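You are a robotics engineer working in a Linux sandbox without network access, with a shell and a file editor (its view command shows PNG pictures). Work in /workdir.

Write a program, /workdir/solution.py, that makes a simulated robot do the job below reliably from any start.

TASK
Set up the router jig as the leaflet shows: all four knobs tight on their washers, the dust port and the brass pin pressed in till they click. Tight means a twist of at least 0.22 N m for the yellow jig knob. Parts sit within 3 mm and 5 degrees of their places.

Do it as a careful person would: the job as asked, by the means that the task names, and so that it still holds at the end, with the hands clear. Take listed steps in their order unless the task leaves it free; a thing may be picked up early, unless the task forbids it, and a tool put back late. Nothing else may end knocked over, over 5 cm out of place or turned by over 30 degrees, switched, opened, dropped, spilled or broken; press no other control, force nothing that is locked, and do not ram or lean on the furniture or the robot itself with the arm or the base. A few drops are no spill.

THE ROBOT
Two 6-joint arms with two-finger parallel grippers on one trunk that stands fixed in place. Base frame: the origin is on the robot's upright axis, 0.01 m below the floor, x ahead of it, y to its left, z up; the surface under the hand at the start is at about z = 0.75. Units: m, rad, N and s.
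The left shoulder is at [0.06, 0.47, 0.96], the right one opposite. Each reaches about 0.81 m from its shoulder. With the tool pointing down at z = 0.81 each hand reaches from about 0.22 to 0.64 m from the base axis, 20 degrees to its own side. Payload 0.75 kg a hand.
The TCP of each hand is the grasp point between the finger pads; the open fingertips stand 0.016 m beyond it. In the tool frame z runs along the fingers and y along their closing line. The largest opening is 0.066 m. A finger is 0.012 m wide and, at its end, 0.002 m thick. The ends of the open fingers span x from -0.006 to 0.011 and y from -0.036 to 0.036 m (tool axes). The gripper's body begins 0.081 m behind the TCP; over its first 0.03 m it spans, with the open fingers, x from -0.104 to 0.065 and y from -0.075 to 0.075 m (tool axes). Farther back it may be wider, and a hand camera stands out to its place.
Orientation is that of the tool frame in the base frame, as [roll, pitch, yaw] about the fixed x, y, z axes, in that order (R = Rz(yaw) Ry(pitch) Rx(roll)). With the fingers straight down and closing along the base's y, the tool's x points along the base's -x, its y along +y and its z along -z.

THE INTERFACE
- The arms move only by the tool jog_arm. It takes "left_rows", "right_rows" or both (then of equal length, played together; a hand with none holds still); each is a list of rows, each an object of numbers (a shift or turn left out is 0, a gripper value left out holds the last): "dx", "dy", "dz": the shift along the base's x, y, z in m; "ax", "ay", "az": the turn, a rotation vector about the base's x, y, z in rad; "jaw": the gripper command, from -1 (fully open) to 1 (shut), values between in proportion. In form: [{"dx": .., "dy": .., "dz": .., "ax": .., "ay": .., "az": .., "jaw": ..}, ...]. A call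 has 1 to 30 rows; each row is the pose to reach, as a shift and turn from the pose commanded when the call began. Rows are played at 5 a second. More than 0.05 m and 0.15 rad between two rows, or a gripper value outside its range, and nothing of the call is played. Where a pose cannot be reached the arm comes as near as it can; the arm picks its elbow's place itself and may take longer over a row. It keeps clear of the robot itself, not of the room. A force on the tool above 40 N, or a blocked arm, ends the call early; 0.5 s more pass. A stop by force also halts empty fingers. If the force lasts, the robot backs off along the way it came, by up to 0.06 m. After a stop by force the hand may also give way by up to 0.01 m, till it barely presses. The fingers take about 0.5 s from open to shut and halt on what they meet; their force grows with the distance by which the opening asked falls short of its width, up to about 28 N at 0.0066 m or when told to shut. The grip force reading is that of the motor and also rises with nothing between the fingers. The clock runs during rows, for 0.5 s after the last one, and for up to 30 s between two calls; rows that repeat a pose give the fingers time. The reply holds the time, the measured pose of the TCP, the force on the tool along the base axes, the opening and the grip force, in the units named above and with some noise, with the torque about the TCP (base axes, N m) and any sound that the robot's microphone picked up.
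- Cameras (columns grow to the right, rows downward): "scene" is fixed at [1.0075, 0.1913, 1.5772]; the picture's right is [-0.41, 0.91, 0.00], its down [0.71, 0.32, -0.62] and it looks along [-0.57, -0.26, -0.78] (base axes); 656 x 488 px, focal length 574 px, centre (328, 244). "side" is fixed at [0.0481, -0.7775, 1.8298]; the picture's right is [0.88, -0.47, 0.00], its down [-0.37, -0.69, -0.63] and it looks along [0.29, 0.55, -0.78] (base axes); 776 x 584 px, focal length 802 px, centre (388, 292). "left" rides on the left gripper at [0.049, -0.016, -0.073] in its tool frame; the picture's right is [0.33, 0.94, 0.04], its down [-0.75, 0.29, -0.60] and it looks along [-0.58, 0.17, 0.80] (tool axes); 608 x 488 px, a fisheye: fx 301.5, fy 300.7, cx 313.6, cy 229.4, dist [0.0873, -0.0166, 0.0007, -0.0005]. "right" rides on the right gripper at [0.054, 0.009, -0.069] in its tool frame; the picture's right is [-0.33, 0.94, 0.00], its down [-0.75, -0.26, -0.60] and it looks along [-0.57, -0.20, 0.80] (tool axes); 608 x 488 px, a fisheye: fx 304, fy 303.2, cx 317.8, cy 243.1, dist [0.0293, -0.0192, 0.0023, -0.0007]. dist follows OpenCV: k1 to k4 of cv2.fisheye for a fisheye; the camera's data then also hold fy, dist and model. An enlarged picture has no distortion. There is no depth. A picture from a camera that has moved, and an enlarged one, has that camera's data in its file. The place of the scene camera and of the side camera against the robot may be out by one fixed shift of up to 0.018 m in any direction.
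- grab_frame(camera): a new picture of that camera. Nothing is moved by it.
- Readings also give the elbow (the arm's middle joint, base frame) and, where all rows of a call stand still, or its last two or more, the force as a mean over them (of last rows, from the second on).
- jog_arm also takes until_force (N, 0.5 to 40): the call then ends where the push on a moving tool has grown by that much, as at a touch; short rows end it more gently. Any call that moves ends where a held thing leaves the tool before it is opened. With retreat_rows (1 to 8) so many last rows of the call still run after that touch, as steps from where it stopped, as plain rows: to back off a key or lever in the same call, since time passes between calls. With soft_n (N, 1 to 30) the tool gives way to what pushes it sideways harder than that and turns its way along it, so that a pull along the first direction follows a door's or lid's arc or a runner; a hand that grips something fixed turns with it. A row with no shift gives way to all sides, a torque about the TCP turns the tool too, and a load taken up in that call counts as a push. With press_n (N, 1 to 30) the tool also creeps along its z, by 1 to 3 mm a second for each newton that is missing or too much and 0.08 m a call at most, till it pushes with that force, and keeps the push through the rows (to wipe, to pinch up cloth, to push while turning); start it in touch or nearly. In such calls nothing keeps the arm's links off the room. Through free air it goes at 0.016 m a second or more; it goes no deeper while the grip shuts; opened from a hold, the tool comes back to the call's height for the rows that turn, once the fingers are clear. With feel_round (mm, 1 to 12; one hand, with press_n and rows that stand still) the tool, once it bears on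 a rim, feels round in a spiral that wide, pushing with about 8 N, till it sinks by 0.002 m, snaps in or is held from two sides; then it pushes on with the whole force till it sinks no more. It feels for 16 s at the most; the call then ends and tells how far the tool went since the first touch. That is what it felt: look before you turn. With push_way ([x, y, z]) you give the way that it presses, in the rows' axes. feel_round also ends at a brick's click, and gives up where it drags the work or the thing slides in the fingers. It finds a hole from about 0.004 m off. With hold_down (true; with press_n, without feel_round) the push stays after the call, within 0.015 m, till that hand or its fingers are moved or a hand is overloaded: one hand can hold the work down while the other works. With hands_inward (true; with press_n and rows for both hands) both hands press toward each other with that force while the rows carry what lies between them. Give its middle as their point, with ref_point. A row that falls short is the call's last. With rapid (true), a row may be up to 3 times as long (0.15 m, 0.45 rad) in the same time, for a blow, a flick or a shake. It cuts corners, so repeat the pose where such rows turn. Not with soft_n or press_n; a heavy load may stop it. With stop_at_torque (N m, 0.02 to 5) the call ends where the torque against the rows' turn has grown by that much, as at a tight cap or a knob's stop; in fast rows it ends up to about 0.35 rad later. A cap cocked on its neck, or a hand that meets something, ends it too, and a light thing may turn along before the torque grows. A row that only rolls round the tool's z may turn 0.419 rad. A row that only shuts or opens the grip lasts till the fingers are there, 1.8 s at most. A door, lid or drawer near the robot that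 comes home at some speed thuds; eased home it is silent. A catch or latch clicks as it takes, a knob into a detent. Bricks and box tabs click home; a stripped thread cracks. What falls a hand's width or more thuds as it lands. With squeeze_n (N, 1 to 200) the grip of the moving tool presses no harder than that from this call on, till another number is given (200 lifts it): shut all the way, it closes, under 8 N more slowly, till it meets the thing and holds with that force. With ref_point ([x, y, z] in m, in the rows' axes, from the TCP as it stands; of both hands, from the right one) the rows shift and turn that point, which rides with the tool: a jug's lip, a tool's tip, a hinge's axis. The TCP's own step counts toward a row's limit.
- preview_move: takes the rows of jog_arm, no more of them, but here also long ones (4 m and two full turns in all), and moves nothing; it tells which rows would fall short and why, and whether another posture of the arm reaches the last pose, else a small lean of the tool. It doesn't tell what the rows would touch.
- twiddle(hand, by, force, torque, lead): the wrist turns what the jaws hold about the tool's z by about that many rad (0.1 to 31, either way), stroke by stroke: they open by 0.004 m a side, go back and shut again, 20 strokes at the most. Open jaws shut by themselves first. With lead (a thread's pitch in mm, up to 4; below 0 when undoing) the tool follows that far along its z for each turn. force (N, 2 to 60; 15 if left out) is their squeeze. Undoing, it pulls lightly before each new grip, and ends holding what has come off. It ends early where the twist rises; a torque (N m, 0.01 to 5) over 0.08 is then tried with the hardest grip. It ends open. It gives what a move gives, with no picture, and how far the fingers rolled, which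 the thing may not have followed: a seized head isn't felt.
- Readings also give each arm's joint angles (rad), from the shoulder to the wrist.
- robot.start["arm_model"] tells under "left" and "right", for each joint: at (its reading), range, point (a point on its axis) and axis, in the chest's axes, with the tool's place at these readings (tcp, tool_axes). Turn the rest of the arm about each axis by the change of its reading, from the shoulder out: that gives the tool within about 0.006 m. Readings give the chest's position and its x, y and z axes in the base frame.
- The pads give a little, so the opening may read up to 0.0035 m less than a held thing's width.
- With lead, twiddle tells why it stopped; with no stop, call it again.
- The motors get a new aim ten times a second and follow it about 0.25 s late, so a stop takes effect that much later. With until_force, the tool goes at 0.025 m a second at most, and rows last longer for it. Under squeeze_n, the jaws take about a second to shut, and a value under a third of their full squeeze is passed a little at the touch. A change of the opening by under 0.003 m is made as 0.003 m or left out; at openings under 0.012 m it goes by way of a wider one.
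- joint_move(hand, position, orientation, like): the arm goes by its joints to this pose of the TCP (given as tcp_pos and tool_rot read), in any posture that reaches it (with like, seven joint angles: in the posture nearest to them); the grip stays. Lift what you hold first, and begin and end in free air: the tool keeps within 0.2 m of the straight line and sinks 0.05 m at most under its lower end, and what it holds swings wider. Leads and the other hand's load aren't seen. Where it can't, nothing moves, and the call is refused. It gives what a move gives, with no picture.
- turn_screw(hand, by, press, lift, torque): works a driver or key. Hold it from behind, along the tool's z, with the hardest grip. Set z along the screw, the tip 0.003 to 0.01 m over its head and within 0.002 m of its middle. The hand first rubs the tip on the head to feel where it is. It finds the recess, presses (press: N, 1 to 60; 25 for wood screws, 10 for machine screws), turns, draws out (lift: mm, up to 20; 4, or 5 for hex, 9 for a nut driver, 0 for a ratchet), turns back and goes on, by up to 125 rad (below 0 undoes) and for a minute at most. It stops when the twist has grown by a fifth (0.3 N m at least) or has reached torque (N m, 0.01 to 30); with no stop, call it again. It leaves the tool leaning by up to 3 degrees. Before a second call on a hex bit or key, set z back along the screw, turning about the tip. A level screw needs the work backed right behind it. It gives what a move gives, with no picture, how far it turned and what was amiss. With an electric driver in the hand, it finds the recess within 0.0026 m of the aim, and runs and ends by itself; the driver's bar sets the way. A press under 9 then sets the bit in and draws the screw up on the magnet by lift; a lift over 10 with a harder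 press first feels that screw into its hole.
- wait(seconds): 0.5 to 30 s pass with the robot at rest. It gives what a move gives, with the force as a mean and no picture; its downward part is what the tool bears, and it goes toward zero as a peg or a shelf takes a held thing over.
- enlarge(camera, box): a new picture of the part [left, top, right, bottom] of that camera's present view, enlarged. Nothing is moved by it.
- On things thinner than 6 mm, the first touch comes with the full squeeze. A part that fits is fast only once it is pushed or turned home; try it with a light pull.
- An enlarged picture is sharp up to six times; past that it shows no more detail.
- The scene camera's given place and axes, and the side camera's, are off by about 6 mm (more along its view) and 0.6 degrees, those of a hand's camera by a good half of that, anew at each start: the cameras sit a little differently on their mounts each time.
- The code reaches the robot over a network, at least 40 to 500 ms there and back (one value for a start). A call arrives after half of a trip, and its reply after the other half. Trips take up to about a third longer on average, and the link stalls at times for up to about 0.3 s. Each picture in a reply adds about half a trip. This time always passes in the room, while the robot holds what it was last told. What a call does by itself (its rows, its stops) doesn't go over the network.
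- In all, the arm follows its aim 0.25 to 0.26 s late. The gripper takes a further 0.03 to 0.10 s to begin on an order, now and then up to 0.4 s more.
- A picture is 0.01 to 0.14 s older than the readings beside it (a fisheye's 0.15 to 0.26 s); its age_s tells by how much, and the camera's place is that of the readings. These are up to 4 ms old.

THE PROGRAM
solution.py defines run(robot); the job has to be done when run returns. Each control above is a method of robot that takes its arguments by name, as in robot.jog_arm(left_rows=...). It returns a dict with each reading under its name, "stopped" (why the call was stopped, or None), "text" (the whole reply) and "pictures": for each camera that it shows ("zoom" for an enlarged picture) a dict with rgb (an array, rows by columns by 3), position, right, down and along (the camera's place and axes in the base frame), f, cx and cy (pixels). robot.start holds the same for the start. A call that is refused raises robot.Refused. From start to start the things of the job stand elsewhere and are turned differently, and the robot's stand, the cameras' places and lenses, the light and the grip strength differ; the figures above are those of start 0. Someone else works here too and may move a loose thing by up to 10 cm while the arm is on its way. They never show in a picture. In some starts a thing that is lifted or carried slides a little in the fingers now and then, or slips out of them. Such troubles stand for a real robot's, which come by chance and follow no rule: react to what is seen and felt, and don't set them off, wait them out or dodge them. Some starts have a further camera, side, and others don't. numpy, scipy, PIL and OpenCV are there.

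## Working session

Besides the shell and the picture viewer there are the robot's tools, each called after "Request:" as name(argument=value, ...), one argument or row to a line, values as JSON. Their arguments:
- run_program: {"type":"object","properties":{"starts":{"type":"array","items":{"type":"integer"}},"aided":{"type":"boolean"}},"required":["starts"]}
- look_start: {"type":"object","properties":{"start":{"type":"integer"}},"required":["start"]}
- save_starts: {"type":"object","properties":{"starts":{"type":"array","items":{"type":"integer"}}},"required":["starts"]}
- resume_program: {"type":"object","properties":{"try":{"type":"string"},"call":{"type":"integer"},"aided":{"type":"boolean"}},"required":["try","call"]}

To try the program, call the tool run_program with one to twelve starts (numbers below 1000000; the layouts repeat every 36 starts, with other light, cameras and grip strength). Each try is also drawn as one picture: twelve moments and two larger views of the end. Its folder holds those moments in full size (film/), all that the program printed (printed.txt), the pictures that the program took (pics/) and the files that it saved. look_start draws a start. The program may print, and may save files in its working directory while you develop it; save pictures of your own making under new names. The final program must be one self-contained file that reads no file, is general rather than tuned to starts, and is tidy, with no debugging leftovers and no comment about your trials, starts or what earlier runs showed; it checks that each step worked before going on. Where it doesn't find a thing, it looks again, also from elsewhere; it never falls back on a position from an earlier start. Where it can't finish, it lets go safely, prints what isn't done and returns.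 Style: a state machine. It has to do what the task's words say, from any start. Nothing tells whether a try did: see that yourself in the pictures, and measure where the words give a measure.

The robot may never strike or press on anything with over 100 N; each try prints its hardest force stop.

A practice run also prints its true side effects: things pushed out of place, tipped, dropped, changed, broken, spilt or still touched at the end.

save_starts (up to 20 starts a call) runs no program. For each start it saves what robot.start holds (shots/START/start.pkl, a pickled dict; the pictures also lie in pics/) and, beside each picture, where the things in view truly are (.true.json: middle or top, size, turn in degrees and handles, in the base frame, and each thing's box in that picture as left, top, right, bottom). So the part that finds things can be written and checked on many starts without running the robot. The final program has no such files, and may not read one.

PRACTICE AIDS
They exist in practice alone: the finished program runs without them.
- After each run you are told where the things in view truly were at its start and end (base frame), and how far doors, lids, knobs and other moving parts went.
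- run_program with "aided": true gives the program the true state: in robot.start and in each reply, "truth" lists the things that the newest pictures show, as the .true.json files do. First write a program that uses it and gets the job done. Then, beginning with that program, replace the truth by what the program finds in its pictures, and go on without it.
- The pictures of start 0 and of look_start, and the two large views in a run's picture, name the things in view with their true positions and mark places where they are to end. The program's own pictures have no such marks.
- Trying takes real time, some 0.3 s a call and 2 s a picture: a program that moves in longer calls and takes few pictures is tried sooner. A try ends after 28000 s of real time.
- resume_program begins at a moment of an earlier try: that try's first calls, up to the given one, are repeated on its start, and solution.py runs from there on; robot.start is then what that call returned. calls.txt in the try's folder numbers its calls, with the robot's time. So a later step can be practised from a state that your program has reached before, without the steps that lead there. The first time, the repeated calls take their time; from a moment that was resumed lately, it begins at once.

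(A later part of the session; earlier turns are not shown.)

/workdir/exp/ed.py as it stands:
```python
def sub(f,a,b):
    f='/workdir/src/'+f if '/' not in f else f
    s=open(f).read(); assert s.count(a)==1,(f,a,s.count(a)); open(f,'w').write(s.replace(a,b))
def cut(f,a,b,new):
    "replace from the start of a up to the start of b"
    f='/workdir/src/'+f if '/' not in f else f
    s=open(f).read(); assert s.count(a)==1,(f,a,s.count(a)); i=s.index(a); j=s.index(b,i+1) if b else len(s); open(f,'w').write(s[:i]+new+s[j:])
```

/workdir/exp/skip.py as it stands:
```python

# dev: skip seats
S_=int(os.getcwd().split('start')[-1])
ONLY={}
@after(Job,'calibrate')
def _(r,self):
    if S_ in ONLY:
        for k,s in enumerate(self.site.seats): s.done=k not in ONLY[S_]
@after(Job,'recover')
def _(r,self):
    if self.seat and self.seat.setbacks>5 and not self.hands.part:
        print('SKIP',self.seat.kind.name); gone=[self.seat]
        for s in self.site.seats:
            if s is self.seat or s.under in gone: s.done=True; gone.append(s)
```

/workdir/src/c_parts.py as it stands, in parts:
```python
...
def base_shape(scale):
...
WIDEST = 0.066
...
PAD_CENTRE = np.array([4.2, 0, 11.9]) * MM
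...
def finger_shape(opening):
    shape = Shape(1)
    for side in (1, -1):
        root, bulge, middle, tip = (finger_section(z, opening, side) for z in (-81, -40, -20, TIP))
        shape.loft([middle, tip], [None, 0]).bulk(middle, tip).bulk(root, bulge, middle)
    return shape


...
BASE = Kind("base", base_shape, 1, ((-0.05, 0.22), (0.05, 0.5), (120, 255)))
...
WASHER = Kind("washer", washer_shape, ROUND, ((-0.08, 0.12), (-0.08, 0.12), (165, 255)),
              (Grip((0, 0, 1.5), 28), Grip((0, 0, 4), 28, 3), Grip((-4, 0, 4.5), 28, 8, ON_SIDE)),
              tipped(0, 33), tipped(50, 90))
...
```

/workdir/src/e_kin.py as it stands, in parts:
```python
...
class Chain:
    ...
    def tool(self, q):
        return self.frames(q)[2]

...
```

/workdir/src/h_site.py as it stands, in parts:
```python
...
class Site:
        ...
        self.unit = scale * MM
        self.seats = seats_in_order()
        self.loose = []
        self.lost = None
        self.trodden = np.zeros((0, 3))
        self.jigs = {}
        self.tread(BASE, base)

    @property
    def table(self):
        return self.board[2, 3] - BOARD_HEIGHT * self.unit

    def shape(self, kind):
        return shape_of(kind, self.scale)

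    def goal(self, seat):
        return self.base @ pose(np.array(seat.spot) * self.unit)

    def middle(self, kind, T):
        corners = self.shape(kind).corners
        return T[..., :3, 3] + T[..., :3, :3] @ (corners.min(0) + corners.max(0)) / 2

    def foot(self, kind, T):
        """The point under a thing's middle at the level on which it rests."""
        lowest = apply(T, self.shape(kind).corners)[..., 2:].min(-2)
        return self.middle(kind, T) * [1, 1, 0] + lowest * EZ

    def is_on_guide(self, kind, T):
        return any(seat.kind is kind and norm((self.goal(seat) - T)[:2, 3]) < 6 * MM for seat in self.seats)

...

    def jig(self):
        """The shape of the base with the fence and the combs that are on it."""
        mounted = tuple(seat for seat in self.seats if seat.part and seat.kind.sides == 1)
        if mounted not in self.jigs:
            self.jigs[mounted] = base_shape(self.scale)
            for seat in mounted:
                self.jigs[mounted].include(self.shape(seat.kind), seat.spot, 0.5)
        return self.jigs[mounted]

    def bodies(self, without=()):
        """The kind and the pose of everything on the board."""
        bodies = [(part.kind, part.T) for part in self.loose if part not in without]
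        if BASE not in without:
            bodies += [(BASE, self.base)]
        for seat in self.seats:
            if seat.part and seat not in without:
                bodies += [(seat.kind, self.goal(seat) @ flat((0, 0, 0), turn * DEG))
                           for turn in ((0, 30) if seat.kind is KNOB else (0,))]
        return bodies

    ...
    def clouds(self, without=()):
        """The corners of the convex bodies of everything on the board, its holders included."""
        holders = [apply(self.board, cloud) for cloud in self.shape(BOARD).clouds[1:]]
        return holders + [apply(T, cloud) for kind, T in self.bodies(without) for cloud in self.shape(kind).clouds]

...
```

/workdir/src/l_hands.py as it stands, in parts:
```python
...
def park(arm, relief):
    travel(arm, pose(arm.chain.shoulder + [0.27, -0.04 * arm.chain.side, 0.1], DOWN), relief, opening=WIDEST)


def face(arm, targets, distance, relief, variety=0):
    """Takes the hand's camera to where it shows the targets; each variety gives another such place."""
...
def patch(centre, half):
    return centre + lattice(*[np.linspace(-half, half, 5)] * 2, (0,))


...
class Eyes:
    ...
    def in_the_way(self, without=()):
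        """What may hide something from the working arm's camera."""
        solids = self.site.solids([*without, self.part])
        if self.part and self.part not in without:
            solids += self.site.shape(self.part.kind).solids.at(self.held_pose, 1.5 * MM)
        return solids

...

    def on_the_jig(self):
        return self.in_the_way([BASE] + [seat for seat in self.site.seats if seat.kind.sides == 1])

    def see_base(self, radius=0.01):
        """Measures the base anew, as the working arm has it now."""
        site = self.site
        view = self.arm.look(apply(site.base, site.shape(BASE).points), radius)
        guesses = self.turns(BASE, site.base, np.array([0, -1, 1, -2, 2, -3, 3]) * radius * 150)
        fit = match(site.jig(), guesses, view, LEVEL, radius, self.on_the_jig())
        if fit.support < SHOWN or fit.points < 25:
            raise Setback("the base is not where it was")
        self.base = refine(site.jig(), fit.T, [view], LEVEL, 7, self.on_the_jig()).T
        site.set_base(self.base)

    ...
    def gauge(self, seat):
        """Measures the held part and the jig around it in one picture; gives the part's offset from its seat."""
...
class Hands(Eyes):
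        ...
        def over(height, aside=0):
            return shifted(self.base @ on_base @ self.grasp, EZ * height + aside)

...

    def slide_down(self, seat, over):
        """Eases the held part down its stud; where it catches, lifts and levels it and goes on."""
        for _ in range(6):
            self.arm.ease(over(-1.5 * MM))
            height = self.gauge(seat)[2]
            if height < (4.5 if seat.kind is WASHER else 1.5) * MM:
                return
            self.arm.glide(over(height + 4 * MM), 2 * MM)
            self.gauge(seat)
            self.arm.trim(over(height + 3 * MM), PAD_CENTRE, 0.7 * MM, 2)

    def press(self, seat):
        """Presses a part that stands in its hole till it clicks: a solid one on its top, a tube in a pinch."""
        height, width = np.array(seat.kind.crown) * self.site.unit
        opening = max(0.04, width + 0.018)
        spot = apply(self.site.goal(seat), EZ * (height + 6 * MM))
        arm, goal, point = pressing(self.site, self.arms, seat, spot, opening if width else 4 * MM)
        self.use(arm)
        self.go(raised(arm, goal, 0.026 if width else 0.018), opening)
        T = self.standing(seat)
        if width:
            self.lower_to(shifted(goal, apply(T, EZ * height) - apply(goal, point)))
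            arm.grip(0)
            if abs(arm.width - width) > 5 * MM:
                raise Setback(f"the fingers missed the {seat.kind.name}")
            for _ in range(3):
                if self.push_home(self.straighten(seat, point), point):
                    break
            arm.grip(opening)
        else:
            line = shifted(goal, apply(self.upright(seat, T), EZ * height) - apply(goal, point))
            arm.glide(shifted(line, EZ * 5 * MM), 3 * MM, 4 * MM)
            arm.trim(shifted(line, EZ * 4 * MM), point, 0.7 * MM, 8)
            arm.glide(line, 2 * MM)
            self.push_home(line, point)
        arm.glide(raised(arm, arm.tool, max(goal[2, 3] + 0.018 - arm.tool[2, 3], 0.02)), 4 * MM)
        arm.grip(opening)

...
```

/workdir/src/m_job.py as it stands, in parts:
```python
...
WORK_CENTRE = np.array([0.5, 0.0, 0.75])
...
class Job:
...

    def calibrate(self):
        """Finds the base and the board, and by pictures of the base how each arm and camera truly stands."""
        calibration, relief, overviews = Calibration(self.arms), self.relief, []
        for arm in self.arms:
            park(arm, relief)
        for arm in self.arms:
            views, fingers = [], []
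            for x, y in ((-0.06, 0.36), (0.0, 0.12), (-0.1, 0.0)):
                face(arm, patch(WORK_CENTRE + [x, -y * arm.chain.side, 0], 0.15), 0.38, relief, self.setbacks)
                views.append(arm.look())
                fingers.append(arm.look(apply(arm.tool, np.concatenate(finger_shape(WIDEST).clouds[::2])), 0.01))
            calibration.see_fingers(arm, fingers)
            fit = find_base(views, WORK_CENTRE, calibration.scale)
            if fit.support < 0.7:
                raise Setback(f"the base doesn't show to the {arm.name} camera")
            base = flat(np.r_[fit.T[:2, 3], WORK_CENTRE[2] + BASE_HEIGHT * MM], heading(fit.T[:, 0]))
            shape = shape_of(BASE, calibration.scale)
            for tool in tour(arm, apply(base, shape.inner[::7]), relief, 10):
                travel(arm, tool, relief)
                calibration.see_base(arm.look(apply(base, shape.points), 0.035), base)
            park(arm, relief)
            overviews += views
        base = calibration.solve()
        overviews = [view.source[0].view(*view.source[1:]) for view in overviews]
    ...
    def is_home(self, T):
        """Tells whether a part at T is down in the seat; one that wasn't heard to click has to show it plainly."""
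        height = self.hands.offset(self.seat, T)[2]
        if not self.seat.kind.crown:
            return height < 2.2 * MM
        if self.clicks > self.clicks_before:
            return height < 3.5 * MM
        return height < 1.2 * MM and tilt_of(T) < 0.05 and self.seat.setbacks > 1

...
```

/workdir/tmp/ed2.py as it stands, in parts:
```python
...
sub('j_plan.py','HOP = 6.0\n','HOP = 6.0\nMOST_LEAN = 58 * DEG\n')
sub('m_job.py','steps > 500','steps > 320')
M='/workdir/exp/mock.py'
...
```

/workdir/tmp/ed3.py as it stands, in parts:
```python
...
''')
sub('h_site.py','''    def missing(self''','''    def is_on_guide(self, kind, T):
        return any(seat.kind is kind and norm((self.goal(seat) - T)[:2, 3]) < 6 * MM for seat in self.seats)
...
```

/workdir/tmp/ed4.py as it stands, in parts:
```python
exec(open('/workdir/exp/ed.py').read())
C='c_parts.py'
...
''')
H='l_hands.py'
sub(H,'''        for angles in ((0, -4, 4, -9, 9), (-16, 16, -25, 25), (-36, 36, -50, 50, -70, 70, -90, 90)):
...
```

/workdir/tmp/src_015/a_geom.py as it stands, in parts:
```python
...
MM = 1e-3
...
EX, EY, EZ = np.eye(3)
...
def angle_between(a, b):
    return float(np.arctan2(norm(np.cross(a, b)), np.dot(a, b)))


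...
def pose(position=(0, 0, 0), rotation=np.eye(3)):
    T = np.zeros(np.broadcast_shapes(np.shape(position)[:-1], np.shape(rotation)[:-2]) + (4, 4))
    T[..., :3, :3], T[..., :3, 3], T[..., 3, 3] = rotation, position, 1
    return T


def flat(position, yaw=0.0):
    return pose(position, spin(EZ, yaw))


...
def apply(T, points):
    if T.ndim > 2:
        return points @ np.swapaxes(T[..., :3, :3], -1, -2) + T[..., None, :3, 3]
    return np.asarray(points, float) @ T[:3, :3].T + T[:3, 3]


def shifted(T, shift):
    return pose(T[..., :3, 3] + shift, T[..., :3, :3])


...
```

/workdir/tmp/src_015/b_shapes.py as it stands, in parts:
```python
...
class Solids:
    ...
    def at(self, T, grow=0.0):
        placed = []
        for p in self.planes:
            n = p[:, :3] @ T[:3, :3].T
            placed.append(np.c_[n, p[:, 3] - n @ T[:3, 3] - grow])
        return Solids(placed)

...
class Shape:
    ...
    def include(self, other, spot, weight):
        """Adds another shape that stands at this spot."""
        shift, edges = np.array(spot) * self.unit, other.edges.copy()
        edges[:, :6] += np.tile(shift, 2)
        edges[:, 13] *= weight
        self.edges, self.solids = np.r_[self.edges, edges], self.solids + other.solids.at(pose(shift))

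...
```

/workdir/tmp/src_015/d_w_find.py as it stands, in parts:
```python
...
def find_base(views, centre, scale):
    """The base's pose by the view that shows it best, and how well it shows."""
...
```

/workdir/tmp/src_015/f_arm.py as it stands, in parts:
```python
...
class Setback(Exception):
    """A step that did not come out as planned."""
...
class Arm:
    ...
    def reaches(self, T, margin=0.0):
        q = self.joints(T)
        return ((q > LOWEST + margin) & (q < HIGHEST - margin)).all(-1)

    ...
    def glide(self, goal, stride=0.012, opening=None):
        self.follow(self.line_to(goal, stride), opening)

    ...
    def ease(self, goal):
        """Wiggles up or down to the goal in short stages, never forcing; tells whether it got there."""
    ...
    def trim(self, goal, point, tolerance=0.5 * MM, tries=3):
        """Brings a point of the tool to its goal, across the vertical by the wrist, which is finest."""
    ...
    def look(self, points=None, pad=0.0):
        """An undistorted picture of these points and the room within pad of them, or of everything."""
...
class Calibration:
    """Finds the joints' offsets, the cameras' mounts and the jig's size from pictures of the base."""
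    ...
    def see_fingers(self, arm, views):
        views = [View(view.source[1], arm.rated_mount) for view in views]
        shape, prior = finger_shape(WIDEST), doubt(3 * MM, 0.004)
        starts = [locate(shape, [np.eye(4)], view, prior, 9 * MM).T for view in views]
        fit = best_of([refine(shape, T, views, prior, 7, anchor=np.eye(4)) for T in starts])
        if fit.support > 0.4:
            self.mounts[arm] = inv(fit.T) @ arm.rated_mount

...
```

```bash
cd /workdir && cp -r src tmp/src_017 && cat > tmp/e1.py <<'EOF'
exec(open('/workdir/exp/ed.py').read())
cut('l_hands.py','    def slide_down(self, seat, over):','    def press(self, seat):','''    def slide_down(self, seat, over):
        """Eases the held part down its stud; where it catches, lifts, levels and centres it and goes on."""
        arm, axis, aside = self.arm, self.arm.tool[:3, 2], np.zeros(3)

        def aim(height):
            T = over(height, aside)
            return T if arm.reaches(T, -0.05) and angle_between(T[:3, 2], axis) < 0.12 else pose(T[:3, 3], arm.tool[:3, :3])

        for _ in range(7):
            arm.ease(aim(-1.5 * MM))
            height = self.gauge(seat)[2]
            if height < (4.5 if seat.kind is WASHER else 1.5) * MM:
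                return
            arm.glide(aim(height + 4 * MM), 2 * MM)
            aside = 0.5 * aside - self.base[:3, :2] @ self.gauge(seat)[:2].clip(-MM, MM)
            arm.trim(aim(height + 3 * MM), PAD_CENTRE, 0.7 * MM, 2)

''')
cut('l_hands.py','    def on_the_jig(self):','    def see_base(','''    def on_the_jig(self):
        """What may hide the jig, a part that may have stopped high on its studs included."""
        site = self.site
        solids = self.in_the_way([BASE, *site.mounted])
        for seat in site.seats:
            if seat.part and not seat.done:
                solids += site.shape(seat.kind).solids.at(shifted(site.goal(seat), EZ * 0.65 * seat.depth * site.unit), MM)
        return solids

''')
cut('h_site.py','    def jig(self):','    def bodies(','''    @property
    def mounted(self):
        """The seats of the fence and the combs that are down on the base."""
        return tuple(seat for seat in self.seats if seat.part and seat.done and seat.kind.sides == 1)

    def jig(self):
        """The shape of the base with what is mounted on it."""
        if self.mounted not in self.jigs:
            self.jigs[self.mounted] = base_shape(self.scale)
            for seat in self.mounted:
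                self.jigs[self.mounted].include(self.shape(seat.kind), seat.spot, 0.5)
        return self.jigs[self.mounted]

''')
sub('m_job.py','''            return height < 2.2 * MM
''','''            return height < (4 if self.seat.kind.sides == 1 else 2.2) * MM
''')
cut('m_job.py','    def calibrate(self):','            base = flat(np.r_[fit.T[:2, 3], WORK','''    def overview(self, arm, calibration):
        """Pictures of the arm's side of the table, and of further places till one shows the base; and its fit."""
        views, fingers = [], []
        for x, y in ((-0.06, 0.36), (0.0, 0.12), (-0.1, 0.0), (0.05, -0.15), (0.13, 0.03)):
            face(arm, patch(WORK_CENTRE + [x, -y * arm.chain.side, 0], 0.15), 0.38, self.relief, self.setbacks)
            views.append(arm.look())
            fingers.append(arm.look(apply(arm.tool, np.concatenate(finger_shape(WIDEST).clouds[::2])), 0.01))
            fit = find_base(views, WORK_CENTRE, calibration.scale) if len(views) > 2 else None
            if fit and fit.support > 0.7:
                calibration.see_fingers(arm, fingers)
                return views, fit
        raise Setback(f"the base doesn't show to the {arm.name} camera")

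    def calibrate(self):
        """Finds the base and the board, and by pictures of the base how each arm and camera truly stands."""
        calibration, relief, overviews = Calibration(self.arms), self.relief, []
        for arm in self.arms:
            park(arm, relief)
        for arm in self.arms:
            views, fit = self.overview(arm, calibration)
''')
EOF
python3 tmp/e1.py; grep -n "^Fit\|^class Fit" -A6 src/d_vision.py; cat exp/build.sh; cat tmp/o.py; cat src/j_plan.py; sed -n 95,235p src/c_parts.py
```

```text
87:class Fit:
88-    """A pose, the share of its edges that the pictures bear out, their number, and that share in the worst quarter."""
89-    T: np.ndarray
90-    support: float = 0.0
91-    points: int = 0
92-    weakest: float = 0.0
93-
#!/bin/bash
# usage: exp/build.sh [extra files...]  -> solution.py
cd /workdir; cat src/*.py "$@" > solution.py; python3 -m py_compile solution.py && wc -l solution.py
LIMIT=4200


# ---------------------------------------------------------------- choosing grasps and places

HOP = 6.0
MOST_LEAN = 58 * DEG
SKEWS = lattice((0, -10, 10, -20, 20), (0, -6, 6, -12, 12)) * DEG
FINGER_GAPS = ((5.5 * MM, 4, 0.0), (4.0 * MM, 2, 1.5), (2.8 * MM, 0, 4.0))


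def alike(T, sides):
    """The poses that differ from T only by a turn that leaves the part looking the same."""
    return T @ flat((0, 0, 0), np.arange(sides) * 2 * np.pi / sides)


def settled(kind, T):
    """A round part that lies on its side is turned so that its x points up."""
    if kind.sides == ROUND and abs(T[2, 2]) < 0.97:
        return T @ flat((0, 0, 0), heading(T[2, :2]))
    return T


def tool_costs(arm, tools, width, relief, rise=0.0):
    """How awkward each tool pose is, infinite where it can't be taken, and the opening to come with."""
    shape, tools = tools.shape[:-2], tools.reshape(-1, 4, 4)
    costs, openings = np.full(len(tools), np.inf), np.zeros(len(tools))
    wrists = lengths(tools[:, :3, 3] - tools[:, :3, 2] * WRIST - arm.chain.shoulder)
    index = np.flatnonzero((-tools[:, 2, 2] >= np.cos(MOST_LEAN)) & (np.abs(tools[:, 2, 1]) < 0.3) & (wrists < 0.61))
    q = arm.joints(np.array([tools[index], shifted(tools[index], EZ * (rise + 8 * MM))]))
    margin = np.minimum(q - LOWEST, HIGHEST - q).min((0, 2))
    index, q, margin = index[margin > 0], q[0, margin > 0], margin[margin > 0]
    base = (1.5 * (1 - tools[index, 2, 2] ** 2) + 6 * np.abs(tools[index, 2, 1]) + 3 * np.exp(-margin / 0.07)
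            + 0.1 * np.abs(q[:, 3]) + 0.05 * np.abs(q[:, 5]))
    for gap, wider, extra in FINGER_GAPS:
        opening = min(width + 2 * gap, WIDEST)
        todo = costs[index] > base + extra
        room = relief.room(tools[index[todo]], opening, wider=wider)
        cost = np.where(room > -2 * MM, base[todo] + extra + np.maximum(-room, 0) / MM, np.inf)
        better = cost < costs[index[todo]]
        costs[index[todo][better]], openings[index[todo][better]] = cost[better], opening
    return costs.reshape(shape), openings.reshape(shape)


def pressing(site, arms, seat, spot, opening):
    """The arm, the tool's pose and the point of its tips with which to press at a spot, as upright as can be.

    A pinch closes across the arm's reach, where the arm gives most, and so keeps the part from tipping that way."""
    lean, yaw = lattice(np.array([0, -6, 6, -10, 10, -14, 14, -18, 18, -24, 24, -30, 30]), np.arange(24) * 15).T * DEG
    rotations, pinched = spin(EZ, yaw) @ spin(EY, lean) @ DOWN, seat.kind.crown[1] > 0
    corner = np.sign(rotations[:, 2, :1].round(3)) * (not pinched)
    points = (np.array([np.mean(TIP_EDGE), 0, TIP]) + corner * EX * 4.5) * MM
    tools = pose(spot - (rotations @ points[..., None])[..., 0], rotations)
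    costs = np.array([tool_costs(arm, tools, opening, site.relief([seat]), 0.013)[0] + 6 * np.abs(lean)
                      + 3 * pinched * np.abs(rotations[:, :, 1] @ unit(spot - arm.chain.shoulder)) for arm in arms])
    a, k = np.unravel_index(costs.argmin(), costs.shape)
    if np.isinf(costs[a, k]):
        raise Setback("no arm can press there")
    return arms[a], tools[k], points[k]


@dataclass
class Move:
    """A grasp of one arm on a part, with the part's pose as it will be in the shut fingers."""
    cost: float
    arm: Arm
    T: np.ndarray
    grasp: np.ndarray
    opening: float
    width: float


class Planner:
    """Finds how a part gets to its seat, or out of the way, with as few put-downs as can be."""

    def __init__(self, site, arms, part, seat=None, keep_off=()):
        self.site, self.arms, self.part, self.seat, self.kind = site, arms, part, seat, part.kind
        self.keep_off = list(keep_off)
        self.relief = site.relief(without=[part])
        self.grasps, self.widths, self.extra = grasps_of(self.kind, site.scale)

    def costs(self, arm, tools, widths, rise=0.0):
        """The costs and the openings of tool poses in rows, with a width for each column."""
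        costs, openings = np.zeros((2, *tools.shape[:-2]))
        for width in np.unique(widths):
            same = np.equal(widths, width)
            costs[..., same], openings[..., same] = tool_costs(arm, tools[..., same, :, :], width, self.relief, rise)
        return costs, openings

    def table(self, arm, poses, rise=0.0):
        """The cost of each grasp on the part at the best one of each group of poses."""
        return self.costs(arm, poses[..., None, :, :] @ self.grasps, self.widths, rise)[0].min(-2) + self.extra

    @property
    def goals(self):
        """The part's poses in its seat, and how far above them it has to come."""
        return alike(self.site.goal(self.seat), ROUND if self.kind.sides > 1 else 1), self.seat.depth * self.site.unit

    def rests(self):
        """Free level places on the board or just before it, each as a group of equal poses, and their costs."""
        site, kind, shape = self.site, self.kind, self.site.shape(self.kind)
        upright, rest = kind.lies[0][2, 2] > 0.9, lying(shape, kind.lies[0], np.zeros(3))
        turns = 1 if upright and kind.sides > 1 else 24 if kind is FENCE else 12
        step = 0.015 if kind is FENCE else 0.025 if turns == 1 else 0.035
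        x, y, yaw = lattice(np.arange(-0.39, 0.391, step), np.arange(-0.21, 0.22, step), np.arange(turns) / turns).T
        poses = site.board @ flat(np.c_[x, y, 0 * x] * site.scale, yaw * 2 * np.pi) @ rest
        probes = shape.points[::max(1, len(shape.points) // 80)]
        core = apply(inv(site.board) @ poses, probes * (0.7 if kind is FENCE else 1.0))
        inside = (np.abs(core[..., :2]) < np.array([412, 157]) * site.unit).all((1, 2))
        before = (turns == 1) & (np.abs(y) > 0.19) & (poses[:, 0, 3] > 0.285) & (poses[:, 0, 3] < site.board[0, 3])
        poses = np.r_[poses[inside], shifted(poses[before], -EZ * BOARD_HEIGHT * site.unit)]
        points, banned = apply(poses, probes), Relief(0, self.keep_off)
        levels = np.repeat([site.board[2, 3], site.table], [inside.sum(), before.sum()])
        free = [(self.relief.height(points, gap).max(1) < levels + MM) & (banned.height(points, gap).max(1) == 0)
                for gap in (8, 24)]
        costs = 1.5 * ~free[1] + 2 * (levels == site.table) + 2 * lengths(poses[:, :2, 3] - self.part.T[:2, 3])
        chosen = np.random.default_rng(self.part.failures + self.part.takes // 3).permutation(np.flatnonzero(free[0]))[:500]
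        return poses[chosen, None] @ alike(np.eye(4), ROUND // 2 if turns == 1 else 1), costs[chosen]

    def onward(self):
        """What is left to pay from each resting place, and from each arm's each grasp if it is put down."""
        poses, place_costs = self.rests
        if not len(poses):
            return place_costs, [np.full(len(self.grasps), np.inf) for _ in self.arms]
        tables = [self.table(arm, poses) for arm in self.arms]
        direct = [self.table(arm, *self.goals) for arm in self.arms] if self.seat else None
        left, by_grasp = place_costs, direct
        for _ in range(3 if self.seat else 1):
            if self.seat:
                left = place_costs + HOP + np.min([(t + g).min(1) for t, g in zip(tables, by_grasp)], axis=0)
            via = [(table + left[:, None]).min(0) for table in tables]
            by_grasp = np.minimum(direct, via) if self.seat else via
        return left, via

    def skewed(self, poses, yaw, roll):
        """The grasps' tool poses with the line of the pinch turned and tilted, their widths and their costs."""
        tools = poses[:, None] @ self.grasps
        pads = apply(tools, PAD_CENTRE[None])[..., 0, :]
        frames = flat(pads, np.arctan2(tools[..., 1, 1], tools[..., 0, 1]))
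        tools = frames @ pose(rotation=spin(EZ, yaw) @ spin(EY, roll)) @ np.linalg.inv(frames) @ tools
        top = apply(poses[0], self.site.shape(self.kind).corners)[:, 2].max()
        shallow = np.maximum(pads[..., 2] + self.widths / 2 * np.sin(abs(roll)) - top, 0) / MM
        widths = self.widths / np.cos(yaw) + 0.016 * np.tan(abs(yaw))
        return tools, widths, self.extra + shallow ** 2 / 3 + 15 * (abs(yaw) + abs(roll))

    def picks(self, T):
        """The ways to take the part up from T, the best first."""
        poses = alike(settled(self.kind, T), self.kind.sides)
        rests = [self.table(arm, *self.goals) if self.seat else np.inf for arm in self.arms]
        moves = self.moves(poses, SKEWS[:1], rests)
        if not moves or moves[0].cost > HOP + 2:
            moves = self.moves(poses, SKEWS, [np.minimum(rest, via) for rest, via in zip(rests, self.onward[1])])
        return moves

    def moves(self, poses, skews, rests):
        moves = []
        for skew, (arm, rest) in itertools.product(skews, zip(self.arms, rests)):
            tools, widths, extra = self.skewed(poses, *skew)
            costs, openings = self.costs(arm, tools, widths)
            totals = costs + extra + rest + np.maximum(widths + 4 * MM - WIDEST, 0) / MM
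            for v, g in zip(*np.unravel_index(np.argsort(totals, axis=None)[:20], totals.shape)):
                if np.isfinite(totals[v, g]):
                    grasp = inv(poses[v]) @ tools[v, g]
                    moves.append(Move(totals[v, g], arm, poses[v], grasp, openings[v, g], self.widths[g]))
        return sorted(moves, key=lambda move: move.cost)

    def hidden(self, arm, T, grasp):
        """The share of the held part at T that other things hide from the hand's camera."""
        points = apply(T, self.site.shape(self.kind).inner)
        return self.site.solids([self.part]).hide((T @ grasp @ arm.mount)[:3, 3], points).mean() ** 2

    def destination(self, arm, grasp, allow_seat=True):
        """Where to take the part that is held so: its pose, the opening to leave with, and whether it is the seat."""
        best, widths = (np.inf, None, None, False), [arm.width + 1.5 * MM]
        if self.seat and allow_seat:
            goals, rise = self.goals
            costs, openings = self.costs(arm, goals[:, None] @ grasp, widths, rise)
            for k in np.flatnonzero(np.isfinite(costs)):
                costs[k] += 20 * self.hidden(arm, shifted(goals[k], EZ * rise), grasp) - 2 * max(self.part.takes - 2, 0)
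            best = (costs.min(), goals[costs.argmin()], openings.flat[costs.argmin()], True)
        if best[0] > HOP + 2 and len(self.rests[0]):
            poses = alike(self.rests[0][:, :1], ROUND if self.kind.sides > 1 else 1)
            costs, openings = self.costs(arm, poses[:, :, None] @ grasp, widths)
            costs = costs[..., 0] + np.minimum(self.onward[0], 60 + self.rests[1])[:, None]
            k = np.unravel_index(costs.argmin(), costs.shape)
            best = min(best, (costs[k], poses[k], openings[k][0], False), key=lambda option: option[0])
        return best[1:] if np.isfinite(best[0]) else (*self.makeshift(arm, grasp), False)

    def makeshift(self, arm, grasp):
        """The pose nearest to a proper rest in which the part can be let go, and the opening for that."""
        rests = self.rests[0][np.argsort(np.minimum(self.onward[0], 60 + self.rests[1]))[:120], 0]
        rests = alike(rests[:, None], min(self.kind.sides, 12)).reshape(-1, 4, 4)
        spots = self.site.foot(self.kind, rests)
        for tilt, height in itertools.product((0, 10, 20, 35, 50, 70, 90), (0, 0.005, 0.012)):
            tips = [spin(level(way * DEG), tilt * DEG) for way in range(0, 360, 45 if tilt else 360)]
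            poses = np.concatenate([lying(self.site.shape(self.kind), tip @ rests[:, :3, :3], spots + EZ * height)
                                    for tip in tips])
            costs, openings = self.costs(arm, poses[:, None] @ grasp, [arm.width])
            if np.isfinite(costs.min(initial=np.inf)):
                return poses[costs.argmin()], openings.flat[costs.argmin()]
        raise Setback(f"there is no room to lay the {self.kind.name} down")


def finger_shape(opening):
    shape = Shape(1)
    for side in (1, -1):
        root, bulge, middle, tip = (finger_section(z, opening, side) for z in (-81, -40, -20, TIP))
        shape.loft([middle, tip], [None, 0]).bulk(middle, tip).bulk(root, bulge, middle)
    return shape


# ---------------------------------------------------------------- kinds of parts and their seats

ROUND = 24
ON_SIDE = spin(EY, np.pi / 2)
ACROSS = spin(EZ, np.pi / 2)
BY_ENDS = ON_SIDE @ ACROSS


@dataclass(frozen=True)
class Grip:
    """The deepest point of a pinch, the width there, and a frame with y across the pinch and z toward the hand."""
    point: tuple
    width: float
    cost: float = 0.0
    frame: np.ndarray = field(default_factory=lambda: np.eye(3))
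    on_axis: bool = False


@dataclass(frozen=True, eq=False)
class Kind:
    """A kind of part. Its tint is the range of log(red/green), log(green/blue) and brightness.
    The first of its lies is the one in which it is put down. A part that is pressed in has a crown:
    the height at which the fingertips press, and its width there if they pinch it for that."""
    name: str
    build: object
    sides: int
    tint: tuple
    grips: tuple = ()
    lies: tuple = (np.eye(3),)
    rare_lies: tuple = ()
    crown: tuple = ()


def tipped(*angles):
    return tuple(spin(EX, angle * DEG) for angle in angles)


BOARD = Kind("parts board", board_shape, 1, ((-0.3, 0.03), (-0.1, 0.2), (40, 135)))
BASE = Kind("base", base_shape, 1, ((-0.05, 0.22), (0.05, 0.5), (120, 255)))
PIN = Kind("brass pin", pin_shape, ROUND, ((0.03, 0.4), (0.35, 1.1), (60, 190)),
           (Grip((-5.5, 0, 20), 14, 0, ON_SIDE), Grip((-3, 0, 20), 14, 3, ON_SIDE), Grip((-4, 0, 5), 14, 9, ON_SIDE),
            Grip((-4, 0, 10.6), 43.3, 5, BY_ENDS), Grip((0, 0, 14), 14)),
           (ON_SIDE.T,), tipped(180), (32, 0))
PORT = Kind("dust port", port_shape, ROUND, ((-0.1, 0.2), (-0.15, 0.2), (5, 65)),
            (Grip((-6, 0, 21), 27, 0, ON_SIDE), Grip((-2.5, 0, 21), 27, 4, ON_SIDE), Grip((-10, 0, 12), 44, 7, BY_ENDS),
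             Grip((0, 0, 16), 27)),
            (spin(EY, -93.8 * DEG),), tipped(0, 180), (21, 27))
FENCE = Kind("fence", fence_shape, 1, ((0.2, 0.6), (0.2, 0.75), (70, 210)),
             (Grip((0, 0, 27), 34), Grip((-27, 0, 24), 34, 3), Grip((27, 0, 24), 34, 3)), tipped(0), tipped(15, -15))
COMB = Kind("comb", comb_shape, 1, ((0.55, 1.5), (-0.15, 0.35), (50, 190)),
            (Grip((-21, 11, 4), 54), Grip((-21, 11, 8), 54, 1), Grip((-21, 11, 11.5), 54, 3),
             Grip((-2, 11, 7), 54, 3), Grip((-45, 11, 7), 54, 7)),
            tipped(0), (*tipped(22, -22), spin(EY, 0.3), spin(EY, -0.3)))
WASHER = Kind("washer", washer_shape, ROUND, ((-0.08, 0.12), (-0.08, 0.12), (165, 255)),
              (Grip((0, 0, 1.5), 28), Grip((0, 0, 4), 28, 3), Grip((-4, 0, 4.5), 28, 8, ON_SIDE)),
              tipped(0, 33), tipped(50, 90))
KNOB = Kind("knob", knob_shape, 6, ((0.0, 0.4), (0.55, 2.0), (70, 220)),
            (Grip((0, 0, 11), 36.4, on_axis=True), Grip((0, 0, 10), 42, 7, ACROSS), Grip((9, 0, 11), 36.4, 8),
             Grip((0, -4, 16), 42, 6, ACROSS @ ON_SIDE), Grip((-4, 0, 16), 36.4, 6, ON_SIDE)),
            tipped(0), tipped(25, 51, 90, 180))


@functools.lru_cache(maxsize=40)
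def shape_of(kind, scale):
    return kind.build(scale)


def lying(shape, rotations, spot):
    """Poses with these rotations that rest on the level of the spot, with their middles over it."""
    corners = shape.corners @ np.swapaxes(rotations, -1, -2)
    middle = (corners.min(-2) + corners.max(-2)) / 2
    middle[..., 2] = corners[..., 2].min(-1)
    return pose(spot - middle, rotations)


def pinches(point, frame, leans, on_axis=False):
    """Tool poses that put the fingertips' lowest corner at the point, leaning about the line of the pinch."""
    lean, flip = lattice(leans, (0, np.pi)).T
    rotations = spin(EY, lean) @ spin(EZ, flip) @ DOWN
    corners = np.array([(x, 0, TIP) for x in TIP_EDGE]) * MM
    positions = -rotations @ (PAD_CENTRE * [not on_axis, 1, 1])
    positions[:, 2] = -(corners @ np.swapaxes(rotations, 1, 2))[..., 2].min(1)
    return pose(point, frame) @ pose(positions, rotations)


@functools.lru_cache(maxsize=40)
def grasps_of(kind, scale):
    """The tool's poses on a part of this kind, with the width and the cost of each."""
    poses, widths, costs = [], [], []
    body = hand_points(0)[2][0]
    for grip in kind.grips:
        tools = pinches(np.array(grip.point) * scale * MM, grip.frame, np.arange(-50, 51, 5) * DEG, grip.on_axis)
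        free = [T for T in tools if shape_of(kind, scale).solids.gap(apply(T, body)).min() > 8 * MM]
        poses += free
        widths += [grip.width * scale * MM] * len(free)
        end_on = [unit(apply(T, LENS) - apply(T, PAD_CENTRE))[2] if kind.crown else 0 for T in free]
        costs += [grip.cost + 12 * max(cosine - 0.8, 0) for cosine in end_on]
    return np.array(poses), np.array(widths), np.array(costs)


@dataclass(eq=False)
class Seat:
    """A part's place on the base, how far it slides down its guide to get there, and the seat below it."""
    kind: Kind
    spot: tuple
    depth: float
    under: object = None
    part: object = None
    fast: bool = False
    done: bool = False
    setbacks: int = 0


@dataclass(eq=False)
class Part:
    kind: Kind
    T: np.ndarray
    failures: int = 0
    takes: int = 0


def seats_in_order():
    """The seats in the order of the leaflet."""
    fence = Seat(FENCE, (0, FENCE_STUDS[0][1], 0), FENCE_STUD_HEIGHT)
    port = Seat(PORT, (PORT_HOLE[0], fence.spot[1] + PORT_HOLE[1], FENCE_HEIGHT), 10, fence)
    combs = [Seat(COMB, (*spot, 0), COMB_STUD_HEIGHT) for spot in COMB_STUDS]
    washers = [Seat(WASHER, (*spot, FENCE_HEIGHT), fence.depth - FENCE_HEIGHT, fence) for spot in FENCE_STUDS]
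    washers += [Seat(WASHER, (*comb.spot[:2], COMB_HEIGHT), comb.depth - COMB_HEIGHT, comb) for comb in combs]
    knobs = [Seat(KNOB, (*w.spot[:2], w.spot[2] + WASHER_HEIGHT), w.depth - WASHER_HEIGHT, w) for w in washers]
    return [Seat(PIN, (*PIN_HOLE, 0), 11), fence, port, *combs, *washers, *knobs]
```

```bash
cd /workdir && echo "LIMIT=5400" > tmp/o.py && rm -rf runs/01*/pics
cat exp/mk.sh; exp/mk.sh 1 0 13 2>&1 | tail -3; exp/build.sh exp/x.py exp/skip.py tmp/o.py
```

```text
#!/bin/bash
# exp/mk.sh SEED starts... : mock on two cores
cd /workdir; seed=$1; shift; A=(); B=(); k=0
for s in "$@"; do if (( k++ % 2 )); then A+=($s); else B+=($s); fi; done
export OMP_NUM_THREADS=1; (python3 exp/mock.py $seed ${A[@]:-${B[0]}} & python3 exp/mock.py $seed ${B[@]}; wait) 2>&1 | cut -c1-120 | sed "s/\['The jig is set up.'\]/ok/"
13 takes=16 pulls=2 12s ok 
0 takes=13 pulls=1 18s ok 
2682 solution.py
```

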